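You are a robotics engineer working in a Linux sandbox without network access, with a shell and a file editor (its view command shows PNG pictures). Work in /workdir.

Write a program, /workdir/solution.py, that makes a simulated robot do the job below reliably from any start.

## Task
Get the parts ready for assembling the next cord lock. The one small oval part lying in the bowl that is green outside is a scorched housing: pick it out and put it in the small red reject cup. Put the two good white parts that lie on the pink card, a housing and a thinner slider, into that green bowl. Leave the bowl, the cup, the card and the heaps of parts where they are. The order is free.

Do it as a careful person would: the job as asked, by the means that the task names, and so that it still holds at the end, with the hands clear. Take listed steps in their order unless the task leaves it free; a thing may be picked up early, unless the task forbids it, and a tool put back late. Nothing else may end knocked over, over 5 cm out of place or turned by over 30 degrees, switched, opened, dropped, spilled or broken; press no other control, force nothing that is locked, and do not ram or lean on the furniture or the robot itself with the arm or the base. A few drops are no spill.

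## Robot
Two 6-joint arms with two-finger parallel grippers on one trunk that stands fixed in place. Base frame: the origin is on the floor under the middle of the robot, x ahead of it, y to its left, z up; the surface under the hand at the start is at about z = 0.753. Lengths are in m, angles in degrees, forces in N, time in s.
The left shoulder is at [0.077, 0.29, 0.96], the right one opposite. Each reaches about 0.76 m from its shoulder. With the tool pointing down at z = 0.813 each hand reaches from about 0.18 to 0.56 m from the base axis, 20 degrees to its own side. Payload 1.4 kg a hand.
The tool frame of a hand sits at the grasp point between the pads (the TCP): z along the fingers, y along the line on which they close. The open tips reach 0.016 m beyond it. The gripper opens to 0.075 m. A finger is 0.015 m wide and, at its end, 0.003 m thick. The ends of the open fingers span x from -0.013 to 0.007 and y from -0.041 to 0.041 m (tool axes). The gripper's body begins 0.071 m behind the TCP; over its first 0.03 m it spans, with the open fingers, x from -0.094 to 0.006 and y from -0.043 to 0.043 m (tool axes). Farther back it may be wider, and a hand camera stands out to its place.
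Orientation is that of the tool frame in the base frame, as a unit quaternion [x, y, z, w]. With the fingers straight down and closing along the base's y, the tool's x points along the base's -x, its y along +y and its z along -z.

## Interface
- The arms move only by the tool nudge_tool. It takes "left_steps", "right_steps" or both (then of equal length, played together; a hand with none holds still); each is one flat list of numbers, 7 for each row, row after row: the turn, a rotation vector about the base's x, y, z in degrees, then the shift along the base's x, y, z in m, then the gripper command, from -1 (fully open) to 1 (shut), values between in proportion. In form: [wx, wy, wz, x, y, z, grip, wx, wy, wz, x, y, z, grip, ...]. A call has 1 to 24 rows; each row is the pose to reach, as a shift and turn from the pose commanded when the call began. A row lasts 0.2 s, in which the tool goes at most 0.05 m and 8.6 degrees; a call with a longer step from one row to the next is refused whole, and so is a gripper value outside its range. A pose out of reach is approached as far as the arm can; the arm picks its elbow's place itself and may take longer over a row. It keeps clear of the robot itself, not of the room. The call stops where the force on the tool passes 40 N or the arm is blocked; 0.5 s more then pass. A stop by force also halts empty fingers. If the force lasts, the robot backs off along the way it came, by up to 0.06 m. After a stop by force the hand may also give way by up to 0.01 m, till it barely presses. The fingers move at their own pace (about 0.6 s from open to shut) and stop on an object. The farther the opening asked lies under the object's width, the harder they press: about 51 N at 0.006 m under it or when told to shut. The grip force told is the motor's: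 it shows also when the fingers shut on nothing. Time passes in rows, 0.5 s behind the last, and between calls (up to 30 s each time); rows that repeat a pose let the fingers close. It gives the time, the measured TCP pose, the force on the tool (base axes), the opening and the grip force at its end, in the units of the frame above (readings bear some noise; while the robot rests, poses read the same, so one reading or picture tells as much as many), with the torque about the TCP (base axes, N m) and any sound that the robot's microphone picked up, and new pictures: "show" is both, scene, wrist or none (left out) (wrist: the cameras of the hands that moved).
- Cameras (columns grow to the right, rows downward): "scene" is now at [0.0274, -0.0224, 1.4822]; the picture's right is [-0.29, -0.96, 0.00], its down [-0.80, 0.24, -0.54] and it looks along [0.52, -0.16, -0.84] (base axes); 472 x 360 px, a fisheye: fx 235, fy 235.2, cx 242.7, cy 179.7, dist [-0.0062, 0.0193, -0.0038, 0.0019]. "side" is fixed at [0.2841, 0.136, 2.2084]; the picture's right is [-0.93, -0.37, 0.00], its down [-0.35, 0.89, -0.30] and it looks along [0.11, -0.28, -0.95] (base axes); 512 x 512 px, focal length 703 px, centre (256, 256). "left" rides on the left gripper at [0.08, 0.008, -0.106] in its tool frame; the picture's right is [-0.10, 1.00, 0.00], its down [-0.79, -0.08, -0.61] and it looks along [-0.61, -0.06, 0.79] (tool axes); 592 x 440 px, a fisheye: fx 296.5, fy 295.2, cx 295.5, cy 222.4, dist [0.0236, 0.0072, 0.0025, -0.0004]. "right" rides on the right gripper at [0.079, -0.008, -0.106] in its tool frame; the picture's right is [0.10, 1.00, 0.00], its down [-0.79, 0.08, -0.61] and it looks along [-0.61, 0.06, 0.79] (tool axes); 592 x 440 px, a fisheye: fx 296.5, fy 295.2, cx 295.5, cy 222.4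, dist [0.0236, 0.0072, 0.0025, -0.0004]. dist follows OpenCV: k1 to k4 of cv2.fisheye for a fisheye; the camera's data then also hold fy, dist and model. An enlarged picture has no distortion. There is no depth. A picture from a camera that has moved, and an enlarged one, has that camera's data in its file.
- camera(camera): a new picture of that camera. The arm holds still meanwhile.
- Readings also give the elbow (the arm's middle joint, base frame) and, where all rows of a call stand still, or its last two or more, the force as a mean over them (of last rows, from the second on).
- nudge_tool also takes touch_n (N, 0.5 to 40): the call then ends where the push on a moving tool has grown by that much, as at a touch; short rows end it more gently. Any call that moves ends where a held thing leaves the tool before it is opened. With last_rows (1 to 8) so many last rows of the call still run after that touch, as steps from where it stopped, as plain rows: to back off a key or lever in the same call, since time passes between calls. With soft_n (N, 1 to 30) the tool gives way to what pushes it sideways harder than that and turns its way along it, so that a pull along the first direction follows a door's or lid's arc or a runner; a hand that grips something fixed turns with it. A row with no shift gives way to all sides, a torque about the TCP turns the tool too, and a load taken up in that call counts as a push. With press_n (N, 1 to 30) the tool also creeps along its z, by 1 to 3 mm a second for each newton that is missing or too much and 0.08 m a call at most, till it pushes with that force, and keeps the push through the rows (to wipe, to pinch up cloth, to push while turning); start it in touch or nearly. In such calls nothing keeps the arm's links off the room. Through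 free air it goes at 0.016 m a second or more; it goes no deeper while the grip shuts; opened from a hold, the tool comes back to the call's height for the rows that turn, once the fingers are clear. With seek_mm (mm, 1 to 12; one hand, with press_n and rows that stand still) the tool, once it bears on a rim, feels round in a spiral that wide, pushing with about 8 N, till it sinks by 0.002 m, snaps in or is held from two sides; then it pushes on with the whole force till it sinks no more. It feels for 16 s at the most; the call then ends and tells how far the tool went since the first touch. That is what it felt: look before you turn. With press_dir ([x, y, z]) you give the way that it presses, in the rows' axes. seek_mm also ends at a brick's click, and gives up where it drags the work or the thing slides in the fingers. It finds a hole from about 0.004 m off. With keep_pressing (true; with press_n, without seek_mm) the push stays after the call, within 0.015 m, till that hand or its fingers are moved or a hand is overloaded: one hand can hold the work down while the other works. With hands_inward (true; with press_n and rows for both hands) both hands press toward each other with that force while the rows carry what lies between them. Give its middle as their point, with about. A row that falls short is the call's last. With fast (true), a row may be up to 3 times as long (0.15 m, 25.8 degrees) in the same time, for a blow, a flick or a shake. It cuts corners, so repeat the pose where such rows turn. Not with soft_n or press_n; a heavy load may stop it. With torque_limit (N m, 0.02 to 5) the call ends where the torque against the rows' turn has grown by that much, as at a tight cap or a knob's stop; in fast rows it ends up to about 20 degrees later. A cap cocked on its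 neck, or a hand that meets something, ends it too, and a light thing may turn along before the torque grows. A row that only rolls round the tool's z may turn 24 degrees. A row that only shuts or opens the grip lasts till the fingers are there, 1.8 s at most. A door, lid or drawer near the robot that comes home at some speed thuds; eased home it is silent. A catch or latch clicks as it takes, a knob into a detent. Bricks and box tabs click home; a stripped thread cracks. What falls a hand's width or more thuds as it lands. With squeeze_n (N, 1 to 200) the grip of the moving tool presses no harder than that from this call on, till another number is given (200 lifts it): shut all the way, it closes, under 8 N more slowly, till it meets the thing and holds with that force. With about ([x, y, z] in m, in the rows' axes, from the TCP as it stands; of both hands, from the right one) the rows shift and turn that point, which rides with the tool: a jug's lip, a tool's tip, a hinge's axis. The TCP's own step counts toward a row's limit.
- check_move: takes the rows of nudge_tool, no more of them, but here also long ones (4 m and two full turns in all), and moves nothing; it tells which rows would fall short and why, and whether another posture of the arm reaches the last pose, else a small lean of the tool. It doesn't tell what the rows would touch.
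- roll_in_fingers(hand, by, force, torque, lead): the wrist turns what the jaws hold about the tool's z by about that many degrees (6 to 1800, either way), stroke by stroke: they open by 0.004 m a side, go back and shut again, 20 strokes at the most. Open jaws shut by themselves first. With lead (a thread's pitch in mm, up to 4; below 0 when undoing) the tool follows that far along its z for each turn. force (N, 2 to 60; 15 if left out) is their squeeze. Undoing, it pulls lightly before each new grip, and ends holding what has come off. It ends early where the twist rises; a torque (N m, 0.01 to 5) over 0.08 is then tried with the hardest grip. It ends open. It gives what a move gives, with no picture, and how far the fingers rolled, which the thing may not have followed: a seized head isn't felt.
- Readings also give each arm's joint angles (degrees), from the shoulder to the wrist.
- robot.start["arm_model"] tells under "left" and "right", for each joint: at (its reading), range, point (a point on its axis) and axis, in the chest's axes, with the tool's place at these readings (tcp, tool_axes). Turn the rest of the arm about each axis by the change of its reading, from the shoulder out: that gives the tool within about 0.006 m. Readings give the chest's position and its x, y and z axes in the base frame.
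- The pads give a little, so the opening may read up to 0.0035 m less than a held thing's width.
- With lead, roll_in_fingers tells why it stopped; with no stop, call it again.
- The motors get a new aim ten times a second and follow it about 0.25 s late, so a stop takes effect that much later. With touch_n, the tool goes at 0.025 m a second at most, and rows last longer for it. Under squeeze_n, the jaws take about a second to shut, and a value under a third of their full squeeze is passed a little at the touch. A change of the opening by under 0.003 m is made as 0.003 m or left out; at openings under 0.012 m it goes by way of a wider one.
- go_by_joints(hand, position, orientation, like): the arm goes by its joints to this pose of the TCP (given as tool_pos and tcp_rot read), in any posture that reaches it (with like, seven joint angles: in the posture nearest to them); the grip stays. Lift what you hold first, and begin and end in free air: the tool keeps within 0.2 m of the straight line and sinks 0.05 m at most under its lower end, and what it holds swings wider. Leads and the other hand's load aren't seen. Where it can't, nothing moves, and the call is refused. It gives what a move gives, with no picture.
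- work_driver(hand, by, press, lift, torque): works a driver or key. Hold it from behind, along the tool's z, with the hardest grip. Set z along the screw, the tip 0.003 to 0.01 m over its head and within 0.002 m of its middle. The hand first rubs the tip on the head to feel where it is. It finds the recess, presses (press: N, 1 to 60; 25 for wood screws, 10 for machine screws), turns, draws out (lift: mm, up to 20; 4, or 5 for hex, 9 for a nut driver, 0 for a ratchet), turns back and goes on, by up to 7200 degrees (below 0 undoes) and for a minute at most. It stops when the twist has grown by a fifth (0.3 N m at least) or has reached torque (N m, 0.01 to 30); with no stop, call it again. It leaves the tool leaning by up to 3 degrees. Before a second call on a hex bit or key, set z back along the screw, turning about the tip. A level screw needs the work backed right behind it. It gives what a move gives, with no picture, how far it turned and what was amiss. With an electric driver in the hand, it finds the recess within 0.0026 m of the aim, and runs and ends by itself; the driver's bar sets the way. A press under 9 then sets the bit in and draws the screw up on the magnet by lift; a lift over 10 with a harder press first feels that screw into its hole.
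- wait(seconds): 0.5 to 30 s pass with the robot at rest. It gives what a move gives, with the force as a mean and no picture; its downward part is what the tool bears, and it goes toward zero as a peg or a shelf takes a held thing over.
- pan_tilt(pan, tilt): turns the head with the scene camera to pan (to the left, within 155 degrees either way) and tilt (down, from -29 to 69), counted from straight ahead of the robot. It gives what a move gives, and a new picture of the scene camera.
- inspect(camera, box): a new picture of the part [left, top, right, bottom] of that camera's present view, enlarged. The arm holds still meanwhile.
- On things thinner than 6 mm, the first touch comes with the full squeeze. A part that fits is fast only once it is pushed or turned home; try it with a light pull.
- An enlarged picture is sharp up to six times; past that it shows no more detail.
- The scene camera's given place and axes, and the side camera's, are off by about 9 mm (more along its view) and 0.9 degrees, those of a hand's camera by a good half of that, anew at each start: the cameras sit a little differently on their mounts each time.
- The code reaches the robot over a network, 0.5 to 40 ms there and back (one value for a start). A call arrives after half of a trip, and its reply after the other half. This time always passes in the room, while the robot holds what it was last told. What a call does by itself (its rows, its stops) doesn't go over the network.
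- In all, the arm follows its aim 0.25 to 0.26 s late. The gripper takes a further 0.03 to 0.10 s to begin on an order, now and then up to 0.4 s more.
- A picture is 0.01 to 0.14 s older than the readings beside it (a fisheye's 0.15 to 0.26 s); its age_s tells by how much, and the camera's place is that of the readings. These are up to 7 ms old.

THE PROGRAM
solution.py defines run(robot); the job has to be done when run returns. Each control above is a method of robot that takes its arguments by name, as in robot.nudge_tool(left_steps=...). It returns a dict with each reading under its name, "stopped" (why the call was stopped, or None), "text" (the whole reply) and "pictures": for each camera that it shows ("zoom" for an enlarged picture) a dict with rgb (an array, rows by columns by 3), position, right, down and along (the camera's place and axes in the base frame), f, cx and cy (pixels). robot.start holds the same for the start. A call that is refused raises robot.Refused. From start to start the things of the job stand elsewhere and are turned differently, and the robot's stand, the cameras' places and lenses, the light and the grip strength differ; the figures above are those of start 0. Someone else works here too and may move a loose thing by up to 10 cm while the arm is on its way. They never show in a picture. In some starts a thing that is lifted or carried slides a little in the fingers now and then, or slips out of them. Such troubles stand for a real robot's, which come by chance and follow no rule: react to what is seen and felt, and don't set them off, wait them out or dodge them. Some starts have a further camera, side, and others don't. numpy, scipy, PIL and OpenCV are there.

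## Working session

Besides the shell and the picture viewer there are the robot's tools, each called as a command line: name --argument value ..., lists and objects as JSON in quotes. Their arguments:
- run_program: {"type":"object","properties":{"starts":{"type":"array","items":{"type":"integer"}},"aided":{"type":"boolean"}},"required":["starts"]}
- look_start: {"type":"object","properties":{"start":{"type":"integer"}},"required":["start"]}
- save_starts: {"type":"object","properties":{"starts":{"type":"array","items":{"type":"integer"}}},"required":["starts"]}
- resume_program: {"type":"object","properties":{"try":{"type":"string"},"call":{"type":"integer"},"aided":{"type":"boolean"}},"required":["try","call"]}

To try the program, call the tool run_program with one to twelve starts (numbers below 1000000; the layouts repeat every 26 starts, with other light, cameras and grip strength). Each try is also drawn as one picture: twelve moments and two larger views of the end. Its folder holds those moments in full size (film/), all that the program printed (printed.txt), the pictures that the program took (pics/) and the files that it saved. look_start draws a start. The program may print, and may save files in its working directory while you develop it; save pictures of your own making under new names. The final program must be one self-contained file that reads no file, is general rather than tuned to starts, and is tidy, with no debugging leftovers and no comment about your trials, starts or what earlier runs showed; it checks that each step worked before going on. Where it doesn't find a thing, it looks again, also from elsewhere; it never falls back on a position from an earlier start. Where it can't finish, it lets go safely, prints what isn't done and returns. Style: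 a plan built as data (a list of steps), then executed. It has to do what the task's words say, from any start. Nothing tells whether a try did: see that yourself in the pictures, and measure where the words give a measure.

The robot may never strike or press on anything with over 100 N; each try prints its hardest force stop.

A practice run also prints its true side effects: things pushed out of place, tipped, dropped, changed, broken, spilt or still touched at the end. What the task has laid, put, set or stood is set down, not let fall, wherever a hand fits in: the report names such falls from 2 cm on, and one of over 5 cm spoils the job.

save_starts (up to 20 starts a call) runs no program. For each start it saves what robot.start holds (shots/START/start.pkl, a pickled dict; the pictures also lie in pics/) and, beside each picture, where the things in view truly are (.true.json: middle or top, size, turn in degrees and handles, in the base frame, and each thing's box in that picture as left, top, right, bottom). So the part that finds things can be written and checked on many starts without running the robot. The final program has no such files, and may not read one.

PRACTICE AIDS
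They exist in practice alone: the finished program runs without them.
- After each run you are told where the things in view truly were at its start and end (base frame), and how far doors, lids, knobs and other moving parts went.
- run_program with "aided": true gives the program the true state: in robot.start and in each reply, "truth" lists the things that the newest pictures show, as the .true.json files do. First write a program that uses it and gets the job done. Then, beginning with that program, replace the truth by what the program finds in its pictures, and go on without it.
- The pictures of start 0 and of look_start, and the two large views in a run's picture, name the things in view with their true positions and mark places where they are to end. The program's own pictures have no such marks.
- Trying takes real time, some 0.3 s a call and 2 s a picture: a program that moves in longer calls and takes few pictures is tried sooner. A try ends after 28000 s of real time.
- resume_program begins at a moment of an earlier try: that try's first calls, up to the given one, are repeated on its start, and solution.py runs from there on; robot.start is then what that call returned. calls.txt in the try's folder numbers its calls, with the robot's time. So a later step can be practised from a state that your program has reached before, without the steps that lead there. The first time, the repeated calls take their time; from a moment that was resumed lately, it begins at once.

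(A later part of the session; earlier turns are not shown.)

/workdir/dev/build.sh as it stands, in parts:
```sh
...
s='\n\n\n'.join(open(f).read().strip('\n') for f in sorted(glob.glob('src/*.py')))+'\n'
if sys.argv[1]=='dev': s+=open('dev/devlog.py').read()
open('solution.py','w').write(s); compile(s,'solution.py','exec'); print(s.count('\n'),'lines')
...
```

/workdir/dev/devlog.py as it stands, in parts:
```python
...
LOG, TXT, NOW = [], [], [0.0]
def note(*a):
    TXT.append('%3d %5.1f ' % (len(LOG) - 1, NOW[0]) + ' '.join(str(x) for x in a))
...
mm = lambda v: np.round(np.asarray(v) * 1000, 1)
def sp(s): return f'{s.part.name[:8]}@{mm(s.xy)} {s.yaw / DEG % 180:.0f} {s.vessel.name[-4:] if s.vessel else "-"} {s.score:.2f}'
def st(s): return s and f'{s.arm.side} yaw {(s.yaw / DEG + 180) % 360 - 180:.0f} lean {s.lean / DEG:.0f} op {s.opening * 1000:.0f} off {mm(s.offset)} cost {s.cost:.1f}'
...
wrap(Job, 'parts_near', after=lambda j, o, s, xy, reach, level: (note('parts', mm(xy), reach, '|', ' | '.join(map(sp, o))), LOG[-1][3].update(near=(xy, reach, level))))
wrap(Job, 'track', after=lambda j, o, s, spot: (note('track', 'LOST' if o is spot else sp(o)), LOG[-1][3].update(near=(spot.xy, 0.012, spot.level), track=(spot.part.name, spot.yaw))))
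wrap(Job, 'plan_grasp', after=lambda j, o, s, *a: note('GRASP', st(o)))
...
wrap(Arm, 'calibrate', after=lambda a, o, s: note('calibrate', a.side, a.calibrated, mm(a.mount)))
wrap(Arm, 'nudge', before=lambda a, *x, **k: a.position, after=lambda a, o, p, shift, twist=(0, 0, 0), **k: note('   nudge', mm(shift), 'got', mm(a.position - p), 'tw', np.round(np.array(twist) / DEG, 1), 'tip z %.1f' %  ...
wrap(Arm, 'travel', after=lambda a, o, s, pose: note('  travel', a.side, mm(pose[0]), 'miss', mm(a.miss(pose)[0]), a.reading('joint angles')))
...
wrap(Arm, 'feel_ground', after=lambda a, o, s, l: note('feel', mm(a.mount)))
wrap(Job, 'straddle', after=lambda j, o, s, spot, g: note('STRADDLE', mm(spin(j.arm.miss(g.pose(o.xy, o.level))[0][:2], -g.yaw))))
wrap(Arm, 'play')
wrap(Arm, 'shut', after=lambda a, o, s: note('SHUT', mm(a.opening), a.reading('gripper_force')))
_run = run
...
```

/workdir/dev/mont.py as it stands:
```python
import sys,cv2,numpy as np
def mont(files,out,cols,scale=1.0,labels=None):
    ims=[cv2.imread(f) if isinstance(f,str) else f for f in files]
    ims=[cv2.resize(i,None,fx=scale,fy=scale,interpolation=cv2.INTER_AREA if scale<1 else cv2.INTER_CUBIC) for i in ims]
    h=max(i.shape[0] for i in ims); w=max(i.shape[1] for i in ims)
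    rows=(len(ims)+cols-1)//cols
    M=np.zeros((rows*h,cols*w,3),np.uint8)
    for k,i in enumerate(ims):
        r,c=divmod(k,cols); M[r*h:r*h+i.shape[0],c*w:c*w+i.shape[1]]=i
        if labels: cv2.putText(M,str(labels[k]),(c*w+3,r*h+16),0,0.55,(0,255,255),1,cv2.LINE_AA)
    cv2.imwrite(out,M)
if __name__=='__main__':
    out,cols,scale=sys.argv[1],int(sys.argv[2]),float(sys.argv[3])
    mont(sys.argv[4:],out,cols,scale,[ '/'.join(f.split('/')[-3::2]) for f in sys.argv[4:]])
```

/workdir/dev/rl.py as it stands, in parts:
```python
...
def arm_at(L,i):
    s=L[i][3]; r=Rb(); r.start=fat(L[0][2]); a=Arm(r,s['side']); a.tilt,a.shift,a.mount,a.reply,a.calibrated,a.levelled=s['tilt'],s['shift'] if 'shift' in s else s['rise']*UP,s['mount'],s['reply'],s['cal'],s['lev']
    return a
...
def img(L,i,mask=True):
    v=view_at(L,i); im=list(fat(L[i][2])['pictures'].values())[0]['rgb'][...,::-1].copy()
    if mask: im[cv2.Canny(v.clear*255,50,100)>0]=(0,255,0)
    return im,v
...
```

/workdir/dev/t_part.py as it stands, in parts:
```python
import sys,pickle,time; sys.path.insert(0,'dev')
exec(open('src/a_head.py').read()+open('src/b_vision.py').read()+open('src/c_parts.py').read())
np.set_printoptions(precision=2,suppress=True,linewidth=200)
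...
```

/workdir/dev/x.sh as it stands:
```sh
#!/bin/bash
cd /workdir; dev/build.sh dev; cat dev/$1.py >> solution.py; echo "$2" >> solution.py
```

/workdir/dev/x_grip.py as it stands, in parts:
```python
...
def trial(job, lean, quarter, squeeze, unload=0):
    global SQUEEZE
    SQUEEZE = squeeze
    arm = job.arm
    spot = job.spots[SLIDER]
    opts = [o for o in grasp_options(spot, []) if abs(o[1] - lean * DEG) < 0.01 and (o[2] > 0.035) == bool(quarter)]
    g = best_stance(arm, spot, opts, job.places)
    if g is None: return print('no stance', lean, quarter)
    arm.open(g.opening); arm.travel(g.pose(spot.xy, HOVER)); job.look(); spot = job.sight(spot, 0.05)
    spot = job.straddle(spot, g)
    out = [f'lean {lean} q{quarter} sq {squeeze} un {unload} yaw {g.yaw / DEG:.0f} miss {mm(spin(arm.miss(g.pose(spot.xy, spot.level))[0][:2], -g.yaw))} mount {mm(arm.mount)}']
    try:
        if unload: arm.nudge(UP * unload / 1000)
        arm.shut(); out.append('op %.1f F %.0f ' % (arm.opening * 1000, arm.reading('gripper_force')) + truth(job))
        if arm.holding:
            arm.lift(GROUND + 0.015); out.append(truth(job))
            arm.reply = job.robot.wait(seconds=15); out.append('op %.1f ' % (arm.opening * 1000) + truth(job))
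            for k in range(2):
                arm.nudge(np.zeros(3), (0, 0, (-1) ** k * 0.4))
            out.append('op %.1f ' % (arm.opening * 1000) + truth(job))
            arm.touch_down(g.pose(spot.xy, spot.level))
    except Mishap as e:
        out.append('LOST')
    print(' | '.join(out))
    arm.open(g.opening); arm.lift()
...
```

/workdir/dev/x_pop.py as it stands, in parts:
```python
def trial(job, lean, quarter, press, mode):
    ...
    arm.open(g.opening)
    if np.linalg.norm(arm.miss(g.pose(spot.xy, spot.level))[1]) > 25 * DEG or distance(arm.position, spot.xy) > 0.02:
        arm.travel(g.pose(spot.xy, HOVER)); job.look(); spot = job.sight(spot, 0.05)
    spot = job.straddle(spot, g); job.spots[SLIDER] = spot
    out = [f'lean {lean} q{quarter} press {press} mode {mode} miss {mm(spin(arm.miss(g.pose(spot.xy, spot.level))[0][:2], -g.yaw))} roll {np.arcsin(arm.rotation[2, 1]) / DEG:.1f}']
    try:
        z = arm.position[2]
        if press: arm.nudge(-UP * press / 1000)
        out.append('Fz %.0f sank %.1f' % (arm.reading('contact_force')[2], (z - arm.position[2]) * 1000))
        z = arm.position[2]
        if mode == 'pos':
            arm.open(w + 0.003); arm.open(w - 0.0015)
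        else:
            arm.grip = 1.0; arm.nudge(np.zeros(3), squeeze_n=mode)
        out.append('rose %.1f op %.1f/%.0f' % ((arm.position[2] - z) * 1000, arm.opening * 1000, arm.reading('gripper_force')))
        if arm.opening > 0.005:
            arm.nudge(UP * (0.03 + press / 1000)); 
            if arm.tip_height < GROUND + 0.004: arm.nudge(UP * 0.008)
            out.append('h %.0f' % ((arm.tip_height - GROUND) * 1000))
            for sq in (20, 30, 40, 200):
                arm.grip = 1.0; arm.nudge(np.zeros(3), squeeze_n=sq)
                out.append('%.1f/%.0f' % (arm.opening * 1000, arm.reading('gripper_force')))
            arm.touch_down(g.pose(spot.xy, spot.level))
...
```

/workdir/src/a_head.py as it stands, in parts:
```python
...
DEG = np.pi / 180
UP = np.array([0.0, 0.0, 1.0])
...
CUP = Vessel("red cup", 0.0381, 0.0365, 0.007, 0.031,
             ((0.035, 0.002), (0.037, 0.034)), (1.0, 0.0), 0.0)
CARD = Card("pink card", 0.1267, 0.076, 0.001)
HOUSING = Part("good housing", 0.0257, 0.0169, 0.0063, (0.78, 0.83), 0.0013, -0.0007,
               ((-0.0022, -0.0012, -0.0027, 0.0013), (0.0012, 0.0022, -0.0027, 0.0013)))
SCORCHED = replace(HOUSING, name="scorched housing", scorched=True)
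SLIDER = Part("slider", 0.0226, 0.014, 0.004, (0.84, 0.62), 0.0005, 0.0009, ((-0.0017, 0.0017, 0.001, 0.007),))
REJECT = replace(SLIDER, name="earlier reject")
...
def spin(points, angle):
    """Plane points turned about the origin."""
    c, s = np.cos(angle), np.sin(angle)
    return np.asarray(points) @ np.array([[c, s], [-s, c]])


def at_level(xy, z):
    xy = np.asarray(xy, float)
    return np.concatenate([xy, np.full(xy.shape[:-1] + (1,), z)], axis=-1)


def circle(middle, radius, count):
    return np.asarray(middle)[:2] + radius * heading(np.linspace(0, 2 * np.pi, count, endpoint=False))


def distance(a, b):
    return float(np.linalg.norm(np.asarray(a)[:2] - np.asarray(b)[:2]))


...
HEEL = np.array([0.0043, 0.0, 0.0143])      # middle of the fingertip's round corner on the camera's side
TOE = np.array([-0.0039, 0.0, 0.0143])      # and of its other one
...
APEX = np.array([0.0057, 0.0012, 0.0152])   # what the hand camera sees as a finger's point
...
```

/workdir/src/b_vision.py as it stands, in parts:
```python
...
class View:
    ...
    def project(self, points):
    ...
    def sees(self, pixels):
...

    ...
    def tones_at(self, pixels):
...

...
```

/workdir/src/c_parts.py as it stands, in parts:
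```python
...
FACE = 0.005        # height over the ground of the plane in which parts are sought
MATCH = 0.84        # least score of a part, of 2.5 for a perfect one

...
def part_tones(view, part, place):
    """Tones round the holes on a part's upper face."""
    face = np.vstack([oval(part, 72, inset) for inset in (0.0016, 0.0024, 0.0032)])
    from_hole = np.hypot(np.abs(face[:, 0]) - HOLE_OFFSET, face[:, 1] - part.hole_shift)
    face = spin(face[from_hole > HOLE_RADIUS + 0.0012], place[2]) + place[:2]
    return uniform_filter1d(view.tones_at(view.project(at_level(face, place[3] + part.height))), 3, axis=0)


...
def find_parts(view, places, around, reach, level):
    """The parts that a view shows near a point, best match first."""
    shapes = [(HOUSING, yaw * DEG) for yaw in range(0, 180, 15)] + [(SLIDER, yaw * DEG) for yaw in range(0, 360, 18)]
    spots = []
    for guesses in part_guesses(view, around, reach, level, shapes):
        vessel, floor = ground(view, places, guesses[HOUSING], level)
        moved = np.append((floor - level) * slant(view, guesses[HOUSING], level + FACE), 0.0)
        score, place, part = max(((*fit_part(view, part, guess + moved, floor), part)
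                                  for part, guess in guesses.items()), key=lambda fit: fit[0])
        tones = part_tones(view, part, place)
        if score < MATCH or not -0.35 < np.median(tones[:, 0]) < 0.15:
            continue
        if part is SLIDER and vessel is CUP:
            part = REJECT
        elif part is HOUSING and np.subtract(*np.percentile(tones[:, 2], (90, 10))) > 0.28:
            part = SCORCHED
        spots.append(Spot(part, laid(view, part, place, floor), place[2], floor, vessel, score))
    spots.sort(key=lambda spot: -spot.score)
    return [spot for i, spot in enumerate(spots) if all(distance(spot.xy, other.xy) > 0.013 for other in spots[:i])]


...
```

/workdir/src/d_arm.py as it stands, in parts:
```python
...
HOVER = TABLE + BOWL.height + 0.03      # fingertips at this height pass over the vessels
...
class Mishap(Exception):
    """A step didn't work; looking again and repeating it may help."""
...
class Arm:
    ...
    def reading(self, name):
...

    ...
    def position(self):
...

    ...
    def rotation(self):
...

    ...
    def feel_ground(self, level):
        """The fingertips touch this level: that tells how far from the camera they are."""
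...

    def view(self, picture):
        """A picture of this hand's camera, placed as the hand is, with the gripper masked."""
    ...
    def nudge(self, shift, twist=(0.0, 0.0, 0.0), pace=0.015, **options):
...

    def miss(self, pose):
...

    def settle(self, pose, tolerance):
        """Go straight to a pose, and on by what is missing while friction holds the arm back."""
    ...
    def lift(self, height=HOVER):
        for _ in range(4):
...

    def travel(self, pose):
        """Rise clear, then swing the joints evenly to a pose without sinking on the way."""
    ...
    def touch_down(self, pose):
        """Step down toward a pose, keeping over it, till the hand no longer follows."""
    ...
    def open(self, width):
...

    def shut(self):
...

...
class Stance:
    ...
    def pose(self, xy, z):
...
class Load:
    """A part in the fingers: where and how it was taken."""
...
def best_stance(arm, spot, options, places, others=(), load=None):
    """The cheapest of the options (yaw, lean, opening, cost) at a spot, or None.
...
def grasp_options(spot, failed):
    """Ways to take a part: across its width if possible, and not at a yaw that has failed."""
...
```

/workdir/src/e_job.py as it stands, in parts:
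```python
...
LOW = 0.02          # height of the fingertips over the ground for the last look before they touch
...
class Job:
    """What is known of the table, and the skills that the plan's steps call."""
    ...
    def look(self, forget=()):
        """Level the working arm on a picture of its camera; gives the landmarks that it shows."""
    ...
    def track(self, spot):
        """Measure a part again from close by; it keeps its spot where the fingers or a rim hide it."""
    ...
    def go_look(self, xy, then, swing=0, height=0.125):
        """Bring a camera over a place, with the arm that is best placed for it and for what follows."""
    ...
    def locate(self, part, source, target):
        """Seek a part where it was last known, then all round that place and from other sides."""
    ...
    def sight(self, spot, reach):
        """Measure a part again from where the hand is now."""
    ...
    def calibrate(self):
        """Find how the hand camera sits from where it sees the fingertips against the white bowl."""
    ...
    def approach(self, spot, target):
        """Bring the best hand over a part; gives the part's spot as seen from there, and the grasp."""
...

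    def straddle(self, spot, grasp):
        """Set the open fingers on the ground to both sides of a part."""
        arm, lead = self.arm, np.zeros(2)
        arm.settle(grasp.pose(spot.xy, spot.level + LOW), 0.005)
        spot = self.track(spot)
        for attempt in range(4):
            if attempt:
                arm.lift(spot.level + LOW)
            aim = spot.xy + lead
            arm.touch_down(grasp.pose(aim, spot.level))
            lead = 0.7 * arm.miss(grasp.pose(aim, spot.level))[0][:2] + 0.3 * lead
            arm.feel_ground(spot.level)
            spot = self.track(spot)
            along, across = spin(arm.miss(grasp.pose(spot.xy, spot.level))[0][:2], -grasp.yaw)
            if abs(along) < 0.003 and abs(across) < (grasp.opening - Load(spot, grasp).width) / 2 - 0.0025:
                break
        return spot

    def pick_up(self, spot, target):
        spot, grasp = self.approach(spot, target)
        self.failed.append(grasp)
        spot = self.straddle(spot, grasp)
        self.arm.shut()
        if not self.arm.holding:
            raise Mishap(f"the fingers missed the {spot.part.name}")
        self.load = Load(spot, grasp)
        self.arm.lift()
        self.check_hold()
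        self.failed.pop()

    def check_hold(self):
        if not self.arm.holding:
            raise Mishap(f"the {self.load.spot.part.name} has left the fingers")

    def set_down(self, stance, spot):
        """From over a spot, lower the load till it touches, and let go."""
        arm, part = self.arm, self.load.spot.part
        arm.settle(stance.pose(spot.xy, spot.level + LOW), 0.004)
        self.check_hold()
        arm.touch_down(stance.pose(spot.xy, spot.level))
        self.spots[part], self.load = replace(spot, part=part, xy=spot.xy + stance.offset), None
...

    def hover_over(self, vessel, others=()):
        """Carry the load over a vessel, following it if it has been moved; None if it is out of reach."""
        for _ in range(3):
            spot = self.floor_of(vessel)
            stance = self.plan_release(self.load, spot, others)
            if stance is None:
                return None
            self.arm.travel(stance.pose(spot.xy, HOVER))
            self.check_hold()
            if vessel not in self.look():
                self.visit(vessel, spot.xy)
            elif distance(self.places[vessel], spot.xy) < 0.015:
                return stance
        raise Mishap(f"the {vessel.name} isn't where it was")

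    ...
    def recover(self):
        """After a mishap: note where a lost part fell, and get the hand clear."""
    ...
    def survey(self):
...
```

```bash
cd /workdir && python - <<'P'
def sub(f,a,b,n=1):
    s=open(f).read(); assert s.count(a)>=1,(f,a); s=s.replace(a,b) if n==0 else s.replace(a,b,n); open(f,'w').write(s)
f='src/c_parts.py'
sub(f,'MATCH = 0.84 ','MATCH = 1.0  ')
sub(f,'''    """Tones round the holes on a part's upper face."""''','''    """How red a part's upper face is, and how much darker and browner its darkest patches are."""''')
sub(f,'''    return uniform_filter1d(view.tones_at(view.project(at_level(face, place[3] + part.height))), 3, axis=0)
''','''    pixels = view.project(at_level(face, place[3] + part.height))
    seen = view.sees(pixels)
    tones = uniform_filter1d(view.tones_at(pixels[seen] if seen.mean() > 0.3 else pixels), 3, axis=0)
    tones = tones[np.argsort(tones[:, 2])]
    red, blue, bright = tones[:len(tones) // 5].mean(axis=0) - tones[len(tones) // 2:].mean(axis=0)
    return np.median(tones[:, 0]), -bright, red - blue
''')
sub(f,'''        tones = part_tones(view, part, place)
        if score < MATCH or not -0.35 < np.median(tones[:, 0]) < 0.15:
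            continue
        if part is SLIDER and vessel is CUP:
            part = REJECT
        elif part is HOUSING and np.subtract(*np.percentile(tones[:, 2], (90, 10))) > 0.28:
            part = SCORCHED
''','''        red, darker, browner = part_tones(view, part, place)
        if score < MATCH or not -0.4 < red < 0.2:
            continue
        if vessel is CUP:
            part = SCORCHED if part is HOUSING else REJECT
        elif part is HOUSING and darker > 0.27 and browner > 0.045:
            part = SCORCHED
''')
f='src/e_job.py'
s=open(f).read()
a=s.index('    def straddle'); b=s.index('    def hover_over')
s=s[:a]+'''    def straddle(self, spot, grasp):
        """Set the fingers on the ground close to both sides of a part."""
        arm, lead, width = self.arm, np.zeros(2), Load(spot, grasp).width
        arm.settle(grasp.pose(spot.xy, spot.stop + LOW), 0.005)
        spot = self.track(spot)
        for leeway in (0.0025, 0.0025, 0.003, 0.0035, 0.005):
            aim = spot.xy + lead
            arm.touch_down(grasp.pose(aim, spot.stop))
            arm.feel_ground(spot.stop)
            spot = self.track(spot)
            along, across = spin(arm.miss(grasp.pose(spot.xy, spot.stop))[0][:2], -grasp.yaw)
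            if abs(along) < 0.007 and abs(across) < (grasp.opening - width) / 2 - 0.0015:
                arm.open(width + 0.005)
                spot = self.track(spot)
                if abs(spin(arm.miss(grasp.pose(spot.xy, spot.stop))[0][:2], -grasp.yaw)[0]) < leeway:
                    return spot
            lead = 0.7 * arm.miss(grasp.pose(aim, spot.stop))[0][:2] + 0.3 * lead
            arm.open(grasp.opening)
            arm.lift(spot.stop + LOW)
        raise Mishap(f"the fingers don't get beside the {spot.part.name}")

    def pinch(self, load):
        """Close on a part, lightly at first, and see by the opening that it sits square."""
        arm = self.arm
        arm.open(load.width - 0.002)
        arm.shut()
        if abs(arm.opening - (load.width - 0.0006)) > 0.001:
            raise Mishap(f"the fingers don't have the {load.spot.part.name} by its sides")

    def pick_up(self, spot, target):
        spot, grasp = self.approach(spot, target)
        self.failed.append(grasp)
        load = Load(self.straddle(spot, grasp), grasp)
        self.pinch(load)
        self.load = load
        self.arm.lift()
        self.check_hold()
        self.failed.pop()

    def check_hold(self):
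        if not self.arm.holding:
            raise Mishap(f"the {self.load.spot.part.name} has left the fingers")

    def set_down(self, stance, spot):
        """From over a spot, lower the load till it touches, and let go."""
        arm, part = self.arm, self.load.spot.part
        arm.settle(stance.pose(spot.xy, spot.stop + LOW), 0.004)
        self.check_hold()
        arm.touch_down(stance.pose(spot.xy, spot.stop))
        self.spots[part], self.load = replace(spot, part=part, xy=spot.xy + stance.offset), None
        arm.open(stance.opening)
        arm.lift()

'''+s[b:]
open(f,'w').write(s)
f='dev/devlog.py'
sub(f,"g.pose(o.xy, o.level))[0][:2], -g.yaw))))","g.pose(o.xy, o.stop))[0][:2], -g.yaw))))")
sub(f,"note('track', 'LOST' if o is spot else sp(o))","note('track', 'LOST' if o is spot else sp(o), 'from heel', mm(spin(o.xy - (j.arm.position + j.arm.rotation @ HEEL)[:2], -np.arctan2(*(-j.arm.rotation[1::-1, 0])))))")
P
cat > dev/x_lean.py <<'P'

def trial(job, lean, quarter, press, where=(0, 0)):
    arm = job.arm
    spot = job.spots[SLIDER]
    opts = [o for o in grasp_options(spot, []) if abs(o[1] - lean * DEG) < 0.01 and (o[2] > 0.035) == bool(quarter)]
    g = best_stance(arm, spot, opts, job.places, job.neighbours)
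    if g is None: return print('no stance', lean, quarter)
    note('TRIAL', st(g))
    arm.open(g.opening)
    if np.linalg.norm(arm.miss(g.pose(spot.xy, spot.stop))[1]) > 12 * DEG or distance(arm.position, spot.xy) > 0.03 or arm.tip_height > HOVER - 0.02:
        arm.travel(g.pose(spot.xy, HOVER)); job.look(); spot = job.sight(spot, 0.04)
    n = len([t for t in TXT if 'TOUCH' in t])
    spot = job.straddle(spot, g); job.spots[SLIDER] = spot; load = Load(spot, g)
    out = [f'lean {lean} q{quarter} press {press} n{len([t for t in TXT if "TOUCH" in t]) - n} at {np.round((spot.xy - job.places[CARD][:2]) * 1000)} miss {mm(spin(arm.miss(g.pose(spot.xy, spot.stop))[0][:2], -g.yaw))} roll {np.arcsin(arm.rotation[2, 1]) / DEG:.1f}']
    try:
        z = arm.position[2]
        if press: arm.nudge(-UP * press / 1000)
        out.append('Fz %.0f sank %.1f' % (arm.reading('contact_force')[2], (z - arm.position[2]) * 1000))
        arm.open(load.width - 0.002); out.append('%.1f/%.0f' % (arm.opening * 1000, arm.reading('gripper_force')))
        arm.shut(); out.append('%.1f/%.0f' % (arm.opening * 1000, arm.reading('gripper_force')))
        if arm.holding:
            arm.nudge(UP * press / 1000); arm.lift(spot.stop + 0.02); out.append('up %.1f' % (arm.opening * 1000))
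            arm.nudge(np.array([-0.02, 0.0, 0.0]), (0, 0, 0.15)); arm.nudge(np.array([0.02, 0.0, 0.0]), (0, 0, -0.15)); out.append('moved %.1f' % (arm.opening * 1000))
            arm.nudge(np.zeros(3), squeeze_n=40); out.append('%.1f/%.0f' % (arm.opening * 1000, arm.reading('gripper_force')))
            spot = replace(spot, xy=job.places[CARD][:2] + np.array(where) / 1000)
            arm.settle(g.pose(spot.xy, spot.stop + 0.015), 0.005)
            arm.touch_down(g.pose(spot.xy, spot.stop)); out.append('OK' if arm.holding else 'EMPTY')
    except Mishap as e:
        out.append('LOST')
    print(' | '.join(out))
    arm.open(g.opening); arm.lift(spot.stop + 0.025)
    job.spots[SLIDER] = job.sight(spot, 0.03)
def _run(robot):
    job = Job(robot); job.survey(); job.go_look(job.places[CARD], job.places[CARD]); job.calibrate(); job.locate(SLIDER, CARD, CARD)
    for t in TRIALS[0 if job.places[CARD][0] < 0.6 else 1]:
        try: trial(job, *t)
        except Mishap as e: print(t, e); job.recover(); job.locate(SLIDER, CARD, CARD)
P
dev/x.sh x_lean "TRIALS=[[(0,0,0),(10,0,0),(10,0,20),(15,0,0),(15,0,20),(20,1,0),(20,1,20),(25,0,20),(0,0,0,(-60,-20)),(0,0,0,(-60,-20)),(0,0,20,(-60,-20)),(10,0,20,(-60,-20))],[(40,1,0),(40,1,0),(40,1,20),(40,1,20),(45,1,0),(45,1,20),(40,1,0),(40,1,20),(40,1,10),(40,1,10)]]"
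```

```text
1467 lines
```

run_program --starts '[4,11]' --aided true

```text
start 4: the program ran to its end; ended at 613 s after 493 calls; force stops 1, the hardest at 83 N; side effects: none; picture: runs/016_start4/film.png
truly, at the start (base frame, m): scorched cord lock housing middle [0.38, 0.05, 0.761], turned 90.0 degrees; reject cup middle [0.33, -0.107, 0.768], turned -3.0 degrees; cord lock housing middle [0.48, -0.06, 0.754], turned 90.0 degrees; weighing bowl middle [0.38, 0.05, 0.775], turned 90.0 degrees; cord lock slider middle [0.481, -0.1, 0.753], turned 90.0 degrees; cord lock housing middle [0.72, -0.613, 0.768], turned 10.0 degrees; cord lock housing middle [0.695, -0.606, 0.766], turned -152.0 degrees; cord lock housing middle [0.709, -0.588, 0.769], turned 123.0 degrees; cord lock housing middle [0.733, -0.588, 0.767], turned 174.0 degrees; cord lock housing middle [0.692, -0.579, 0.765], turned 139.0 degrees; cord lock housing middle [0.662, -0.606, 0.759], turned -32.0 degrees; cord lock housing middle [0.714, -0.565, 0.77], turned 23.0 degrees; cord lock housing middle [0.702, -0.536, 0.757], turned -139.0 degrees; cord lock housing middle [0.692, -0.557, 0.76], turned 6.0 degrees; cord lock housing middle [0.675, -0.614, 0.768], turned 114.0 degrees; cord lock housing middle [0.709, -0.532, 0.763], turned -93.0 degrees
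truly, at the end (base frame, m): scorched cord lock housing middle [0.38, 0.05, 0.761], turned 90.0 degrees; reject cup middle [0.33, -0.107, 0.768], turned -3.0 degrees; cord lock housing middle [0.48, -0.06, 0.754], turned 90.0 degrees; weighing bowl middle [0.38, 0.05, 0.775], turned 90.0 degrees; cord lock slider middle [0.421, -0.137, 0.752], turned 105.0 degrees; cord lock housing middle [0.72, -0.613, 0.768], turned 10.0 degrees; cord lock housing middle [0.695, -0.606, 0.766], turned -152.0 degrees; cord lock housing middle [0.709, -0.588, 0.769], turned 123.0 degrees; cord lock housing middle [0.733, -0.588, 0.767], turned 174.0 degrees; cord lock housing middle [0.692, -0.579, 0.765], turned 139.0 degrees; cord lock housing middle [0.662, -0.606, 0.759], turned -32.0 degrees; cord lock housing middle [0.714, -0.565, 0.77], turned 23.0 degrees; cord lock housing middle [0.702, -0.536, 0.757], turned -139.0 degrees; cord lock housing middle [0.692, -0.557, 0.76], turned 6.0 degrees; cord lock housing middle [0.675, -0.614, 0.768], turned 114.0 degrees; cord lock housing middle [0.709, -0.532, 0.763], turned -93.0 degrees
lean 0 q0 press 0 n3 at [-2. -1.] miss [2.7 1.5] roll -0.4 | Fz 9 sank 0.0 | 13.5/9 | 13.5/16 | up 13.5 | moved 13.5 | 12.9/52 | OK
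lean 10 q0 press 0 n2 at [8. 4.] miss [-0.3 -1.2] roll -0.3 | Fz 6 sank 0.0 | 13.7/14 | 13.5/16 | up 13.5 | moved 13.5 | 13.1/53 | OK
lean 10 q0 press 20 n1 at [4. 1.] miss [-1.1  1.5] roll -0.9 | Fz 14 sank 1.5 | 13.3/15 | 13.3/16 | up 13.1 | moved 13.1 | 12.9/34 | OK
lean 15 q0 press 0 n1 at [ 3. -1.] miss [-1.4  1.2] roll -0.5 | Fz 8 sank 0.0 | 13.5/11 | 13.3/16 | up 13.3 | moved 13.3 | 12.9/53 | OK
lean 15 q0 press 20 n2 at [10. -3.] miss [0.7 0.1] roll -0.5 | Fz 16 sank 1.5 | 13.7/12 | 13.7/16 | up 13.7 | moved 13.7 | LOST
(15, 0, 20) the slider isn't seen where it lay
lean 20 q1 press 0 n3 at [-30.   9.] miss [-2.8  1.8] roll -0.4 | Fz 10 sank 0.0 | 22.0/8 | 21.9/16 | up 21.7 | moved 21.7 | 21.3/40 | OK
lean 20 q1 press 20 n1 at [-1.  2.] miss [-1.7 -1.1] roll -0.4 | Fz 18 sank 1.6 | 22.2/8 | 21.9/16 | up 21.9 | moved 21.9 | 21.5/41 | OK
lean 25 q0 press 20 n2 at [-4. -1.] miss [ 0.2 -0.9] roll -0.4 | Fz 22 sank 1.4 | 13.7/11 | 13.5/16 | up 13.5 | moved 13.5 | 12.9/53 | OK
lean 0 q0 press 0 n1 at [11.  4.] miss [-2.4  1.7] roll -0.4 | Fz 7 sank 0.0 | 13.7/15 | 13.7/16 | up 13.7 | moved 13.7 | 13.1/53 | OK
lean 0 q0 press 0 n1 at [-62. -25.] miss [-0.3  1.9] roll -0.3 | Fz 10 sank 0.0 | 13.9/12 | 13.7/16 | LOST
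lean 0 q0 press 20 n1 at [-60. -27.] miss [-1.7  0.9] roll -0.3 | Fz 18 sank 1.7 | 13.7/15 | 13.7/16 | LOST
lean 10 q0 press 20 n2 at [-52. -28.] miss [-0.6 -0.2] roll -0.7 | Fz 20 sank 1.5 | LOST
robot s 613, calls 494, real s 946

start 11: the program ran to its end; ended at 75 s after 59 calls; force stops 0; side effects: none; picture: runs/016_start11/film.png
truly, at the start (base frame, m): scorched cord lock housing middle [0.53, 0.15, 0.761], turned 90.0 degrees; reject cup middle [0.442, -0.133, 0.768], turned 137.0 degrees; cord lock housing middle [0.63, 0.04, 0.754], turned 90.0 degrees; weighing bowl middle [0.53, 0.15, 0.775], turned 90.0 degrees; cord lock slider middle [0.631, 0.0, 0.753], turned 90.0 degrees; cord lock housing middle [0.87, -0.513, 0.768], turned 10.0 degrees; cord lock housing middle [0.845, -0.506, 0.766], turned -152.0 degrees; cord lock housing middle [0.87, -0.477, 0.763], turned 168.0 degrees; cord lock housing middle [0.859, -0.488, 0.769], turned 123.0 degrees; cord lock housing middle [0.883, -0.488, 0.767], turned 174.0 degrees; cord lock housing middle [0.842, -0.479, 0.765], turned 139.0 degrees; cord lock housing middle [0.812, -0.506, 0.759], turned -32.0 degrees; cord lock housing middle [0.864, -0.465, 0.77], turned 23.0 degrees; cord lock housing middle [0.825, -0.514, 0.768], turned 114.0 degrees; cord lock housing middle [0.859, -0.432, 0.763], turned -93.0 degrees; cord lock housing middle [0.874, -0.448, 0.776], turned 134.0 degrees
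truly, at the end (base frame, m): scorched cord lock housing middle [0.53, 0.15, 0.761], turned 90.0 degrees; reject cup middle [0.442, -0.133, 0.768], turned 137.0 degrees; cord lock housing middle [0.629, 0.059, 0.754], turned 89.0 degrees; weighing bowl middle [0.53, 0.15, 0.775], turned 90.0 degrees; cord lock slider middle [0.671, 0.017, 0.753], turned 91.0 degrees; cord lock housing middle [0.87, -0.513, 0.768], turned 10.0 degrees; cord lock housing middle [0.845, -0.506, 0.766], turned -152.0 degrees; cord lock housing middle [0.87, -0.477, 0.763], turned 168.0 degrees; cord lock housing middle [0.859, -0.488, 0.769], turned 123.0 degrees; cord lock housing middle [0.883, -0.488, 0.767], turned 174.0 degrees; cord lock housing middle [0.842, -0.479, 0.765], turned 139.0 degrees; cord lock housing middle [0.812, -0.506, 0.759], turned -32.0 degrees; cord lock housing middle [0.864, -0.465, 0.77], turned 23.0 degrees; cord lock housing middle [0.825, -0.514, 0.768], turned 114.0 degrees; cord lock housing middle [0.859, -0.432, 0.763], turned -93.0 degrees; cord lock housing middle [0.874, -0.448, 0.776], turned 134.0 degrees
lean 40 q1 press 0 n2 at [-7. -3.] miss [-0.1 -1.7] roll -0.0 | Fz 8 sank 0.0 | 20.8/0 | 0.0/26
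(40, 1, 0) the slider isn't seen where it lay
no stance 40 1
no stance 40 1
no stance 40 1
no stance 45 1
no stance 45 1
no stance 40 1
no stance 40 1
no stance 40 1
no stance 40 1
robot s 74, calls 60, real s 92
```

```bash
cd /workdir && grep -n "!!" runs/016_start4/notes.txt | cut -c1-220; n=$(grep -n "force" runs/016_start4/notes.txt | head -1 | cut -d: -f1); sed -n "$((n-8)),$((n+3))p" runs/016_start4/notes.txt | cut -c1-190; echo; sed -n 8,75p runs/016_start11/notes.txt | cut -c1-160
```

```text
265:227 284.1 !! play the right arm stopped: stopped in row 3 (right hand): the held thing left the tool; the commanded pose is now the measured one
511:437 546.4 !! play the right arm stopped: stopped in row 4 (right hand): the held thing left the tool; the commanded pose is now the measured one
537:458 571.5 !! play the right arm stopped: stopped in row 4 (right hand): the held thing left the tool; the commanded pose is now the measured one
575:490 609.9 !! play the right arm stopped: stopped in row 2 (right hand): the force on the tool passed its limit at 83 N (the readings are from after the stop); the commanded pose is now the measured one
485 604.6    nudge [-0. -0. -6.] got [ 0.1  0.  -0.6] tw [-0.  0.  0.] tip z 3.3 F [-3.6 -1.4 10.6] op 34.0
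485 604.6 TOUCH miss [-4.1 -2.1 -0.3] [-0.6  1.2  0.1]
485 604.6 feel [ 0.9 -2.3 -4.6]
486 604.6 track slider@[ 427.2 -113.9] 65 - 1.65 from heel [ 0.6 -0.7]
487 607.0    nudge [0. 0. 0.] got [ 0.5  0.1 -0.3] tw [0. 0. 0.] tip z 3.1 F [-5.3 -2.3 11.4] op 19.9
488 607.0 track slider@[ 426.9 -114. ] 65 - 1.57 from heel [0.1 0. ]
488 607.0 STRADDLE [-0.6 -0.2]
489 608.6    nudge [ -0.  -0. -20.] got [ 0.   0.8 -1.5] tw [0. 0. 0.] tip z 1.6 F [-7.  -3.6 19.7] op 19.8
490 609.9 !! play the right arm stopped: stopped in row 2 (right hand): the force on the tool passed its limit at 83 N (the readings are from after the stop); the commanded pose is now the m
491 611.2    nudge [0. 0. 0.] got [3.2 0.4 0.6] tw [0. 0. 0.] tip z 5.2 F [-1.9 -1.2  1.3] op 33.4
492 612.8    nudge [ 0.   0.  29.1] got [-2.1 -0.5 19.6] tw [0. 0. 0.] tip z 24.9 F [-0.1 -0.2 -2.8] op 33.4
493 612.8 parts [ 426.9 -114. ] 0.03 | slider@[ 419.2 -121.8] 107 - 1.56

 11  19.0    nudge [-1.5  1.3 13.6] got [-2.7 -0.2 10.9] tw [ 1.4 -0.7  0. ] tip z 77.2 F [ 4.5  4.7 -0.5] op 32.2
 11  19.0   travel right [477.   97.9 845.4] miss [1.2 1.5 2.7] [42.7 45.7  0.  77.4 15.1 87.1  1.4]
 12  19.0 calibrate right True [-0.4  1.1  5.8]
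 12  19.0 -- locate
 12  19.0 -- visit
 14  22.2    nudge [ -1.2   1.4 -13.3] got [-0.4  1.9 -9.3] tw [-0.7  1.2  0.1] tip z 129.0 F [-1.5 -1.7  1.7] op 32.2
 14  22.2   travel right [555.3 -41.2 891.2] miss [-0.8 -0.5 -4. ] [26.5 49.1  0.  54.7 44.7 86.5  0.8]
 15  22.2 look right tilt [-3.4  0.1] shift [ 0.   0.  -3.2] bowl[536.8 152.5] card[630.6  -1.3]
 16  22.2 parts [630.6  -1.3] 0.06 | good hou@[632.6  39.5] 88 - 2.05 | slider@[631.5  -0.6] 89 - 1.91
 16  22.2 TRIAL right yaw 5 lean 40 op 36 off [0. 0.] cost 9.5
 17  25.0    nudge [0. 0. 0.] got [-0.6 -0.6 -2.3] tw [0. 0. 0.] tip z 132.9 F [-7.6 -3.5 -0.9] op 35.4
 18  27.0   travel right [625.7  -1.1 845.4] miss [-0.9  0.5  1.3] [ 29.7  71.4   0.   28.8  41.  102.9  21.4]
 19  27.0 look right tilt [-3.5  0.6] shift [ 0.   0.  -4.5] card[630.8   3.6]
 20  27.0 parts [631.5  -0.6] 0.04 | slider@[631.5   3.8] 89 - 1.87
 21  29.8    nudge [ -1.    4.8 -54.1] got [ -1.8   6.5 -49.9] tw [-0.4 -0.6 -0.1] tip z 27.5 F [-4.7 -3.1  2.2] op 35.4
 22  29.8 track slider@[629.8   4. ] 90 - 1.56 from heel [-1.1 -1.3]
 23  31.2    nudge [-0.9 -1.4 -6. ] got [-0.3 -0.3 -7.6] tw [ 0.   0.1 -0. ] tip z 19.8 F [-0.6  0.1  2.2] op 35.4
 24  32.6    nudge [-0.6 -1.1 -6. ] got [-1.8 -1.3 -7.5] tw [-0.1  0.1  0. ] tip z 12.3 F [-6.  -3.4  1.2] op 35.4
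 25  33.9    nudge [ 1.2  0.2 -6. ] got [ 0.8 -0.2 -7.3] tw [ 0.1 -0.3  0. ] tip z 5.0 F [-7.8 -4.6  1.1] op 35.4
 26  35.3    nudge [ 0.  0. -6.] got [ 2.7  1.8 -0.9] tw [ 0. -0.  0.] tip z 4.2 F [11.   6.7  0.9] op 35.4
 27  36.6    nudge [-0. -0. -6.] got [ 0.1 -0.6 -1.2] tw [-0.  0.  0.] tip z 3.0 F [-5.1 -1.4  4. ] op 35.4
 28  37.9    nudge [-0. -0. -6.] got [-0.1  0.2 -0.4] tw [-0.  0.  0.] tip z 2.6 F [-4.3 -2.1  5.1] op 35.4
 28  37.9 TOUCH miss [-2.3 -1.   0.7] [-0.1  0.4  0.2]
 28  37.9 feel [-1.7  1.2  7.8]
 29  37.9 track slider@[625.6   2.8] 89 - 1.51 from heel [-4.4 -1.5]
 30  39.4    nudge [0. 0. 0.] got [2.4 1.  0.3] tw [0. 0. 0.] tip z 3.6 F [-2.8 -1.   3.3] op 27.4
 31  39.4 track slider@[626.7   3. ] 91 - 1.47 from heel [-6.  -2.2]
 32  40.9    nudge [0. 0. 0.] got [ 0.1  1.6 -0.1] tw [0. 0. 0.] tip z 3.5 F [-6.4 -3.5  4.9] op 35.4
 33  42.4    nudge [ 0.   0.  25.8] got [-2.3 -1.9  1.5] tw [0. 0. 0.] tip z 5.0 F [-2.5 -1.1 -0.5] op 35.4
 34  43.9    nudge [ 0.   0.  24.3] got [-6.5 -4.6 14.1] tw [0. 0. 0.] tip z 18.7 F [ 2.6  2.7 -2.3] op 35.4
 35  45.2    nudge [ 1.4  1.1 -6. ] got [ 1.7  1.8 -1.9] tw [ 1.1 -1.1  0.2] tip z 17.1 F [ 6.5  4.4 -1.5] op 35.4
 36  46.5    nudge [-0. -0. -6.] got [1.8 1.3 0.6] tw [ 0. -0. -0.] tip z 17.8 F [ 1.4  1.9 -0.9] op 35.4
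 37  47.9    nudge [-0. -0. -6.] got [1.5 1.1 0.2] tw [-0.  0.  0.] tip z 18.0 F [-2.7 -2.4  0.7] op 35.4
 38  49.2    nudge [-0. -0. -6.] got [ 1.7  0.4 -0.4] tw [-0.  0. -0.] tip z 17.5 F [0.1 0.2 1.2] op 35.4
 39  50.5    nudge [-0. -0. -6.] got [-0.4  0.3 -5. ] tw [-0.  0. -0.] tip z 12.6 F [-0.5  2.3  1.5] op 35.4
 40  52.0    nudge [-4.9 -3.8 -6. ] got [-3.4 -2.  -5.6] tw [-0.8  1.5 -0.1] tip z 6.9 F [-4.8 -3.2  1.5] op 35.4
 41  53.3    nudge [-1.5 -1.8 -6. ] got [-1.5 -1.1 -3.1] tw [-0.3  0.5 -0.2] tip z 3.9 F [-8.4 -4.1  4.5] op 35.4
 42  54.7    nudge [-0. -0. -6.] got [ 0.1  0.  -0.4] tw [-0.  0. -0.] tip z 3.4 F [-6.1 -3.3  4.6] op 35.4
 43  56.0    nudge [-0. -0. -6.] got [-0.1  0.5 -0.5] tw [-0. -0. -0.] tip z 3.0 F [-11.2  -6.3   5.7] op 35.4
 44  57.3    nudge [-0. -0. -6.] got [ 0.   0.  -0.4] tw [ 0. -0. -0.] tip z 2.6 F [-13.1  -6.7   8.6] op 35.4
 44  57.3 TOUCH miss [-0.  -1.2  0.7] [ 0. -0. -0.]
 44  57.3 feel [-2.9  1.4  9.8]
 45  57.3 track slider@[624.    0.9] 90 - 1.54 from heel [ 1.2 -2. ]
 46  58.8    nudge [0. 0. 0.] got [0.6 0.  0.1] tw [0. 0. 0.] tip z 3.4 F [-10.9  -4.8   8.5] op 27.7
 47  58.8 track slider@[623.3   1. ] 91 - 1.43 from heel [-0.2 -1.7]
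 47  58.8 STRADDLE [-0.1 -1.7]
 48  60.2    nudge [0. 0. 0.] got [ 1.7  0.9 -0.1] tw [0. 0. 0.] tip z 3.3 F [-8.3 -3.9  6.9] op 20.8
 49  62.2    nudge [0. 0. 0.] got [3.6 1.  0.2] tw [0. 0. 0.] tip z 3.6 F [-0.2  1.8  6.4] op 0.0
 49  62.2 SHUT 0.0 25.8
 50  63.5    nudge [0. 0. 0.] got [-1.9 12.7  1. ] tw [0. 0. 0.] tip z 4.0 F [-5.5  0.   4.6] op 35.7
 51  65.0    nudge [ 0.   0.  30.3] got [-2.3 -4.6  2. ] tw [0. 0. 0.] tip z 6.1 F [ 4.   4.3 -1.5] op 35.9
 52  66.5    nudge [ 0.   0.  28.2] got [ -9.9 -13.1  11.6] tw [0. 0. 0.] tip z 17.7 F [-0.5  0.7 -2.3] op 36.0
 53  67.8    nudge [ 0.   0.  16.6] got [ 0.8 -0.2 16. ] tw [0. 0. 0.] tip z 33.7 F [-1.1  0.7 -2.3] op 36.0
 54  67.8 parts [623.3   1. ] 0.03 | 
 54  67.8 -- recover
 56  72.3    nudge [ 0.   0.  52.3] got [ 3.8  0.5 64.9] tw [0. 0. 0.] tip z 98.9 F [ 1.4  1.7 -0.7] op 36.0
 56  72.3 -- locate
 57  74.3   travel right [549.  -38.7 906.2] miss [0.8 1.8 5.6] [27.1 48.7  0.  55.6 44.5 87.6  0.5]
 58  74.3 look right tilt [-3.5  0.4] shift [-4.5 -0.7 -0.7] bowl[538.  152.8] card[631.   -2.1]
 59  74.3 parts [623.3   1. ] 0.06 | good hou@[632.4  58.1] 87 - 2.02 | slider@[672.1  13.5] 89 - 1.60
```

```bash
cd /workdir/dev && cat > t_tip.py <<'P'
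from rl import *
L=load(sys.argv[1]); ims=[]
for i in map(int,sys.argv[2:]):
    im,v=img(L,i,False); a=arm_at(L,i); im=np.clip(im.astype(np.float32)*255/np.percentile(im,99.5),0,255); im=(255*(im/255)**0.7).astype(np.uint8)
    for side in (-1,1):
        for p,c in ((APEX*(1,side,1),(0,0,255)),(HEEL,(0,255,255)),(TOE,(0,255,0))):
            q=v.project(a.position+a.rotation@(p+(0,side*a.opening/2,0))); cv2.circle(im,tuple(np.round(q).astype(int)),2,c,-1)
    ims.append(im)
mont(ims,'/workdir/dev/m1.png',2,1.3,sys.argv[2:])
P
python t_tip.py 016_11 22 29 45 47
```

```text
(no output)
```

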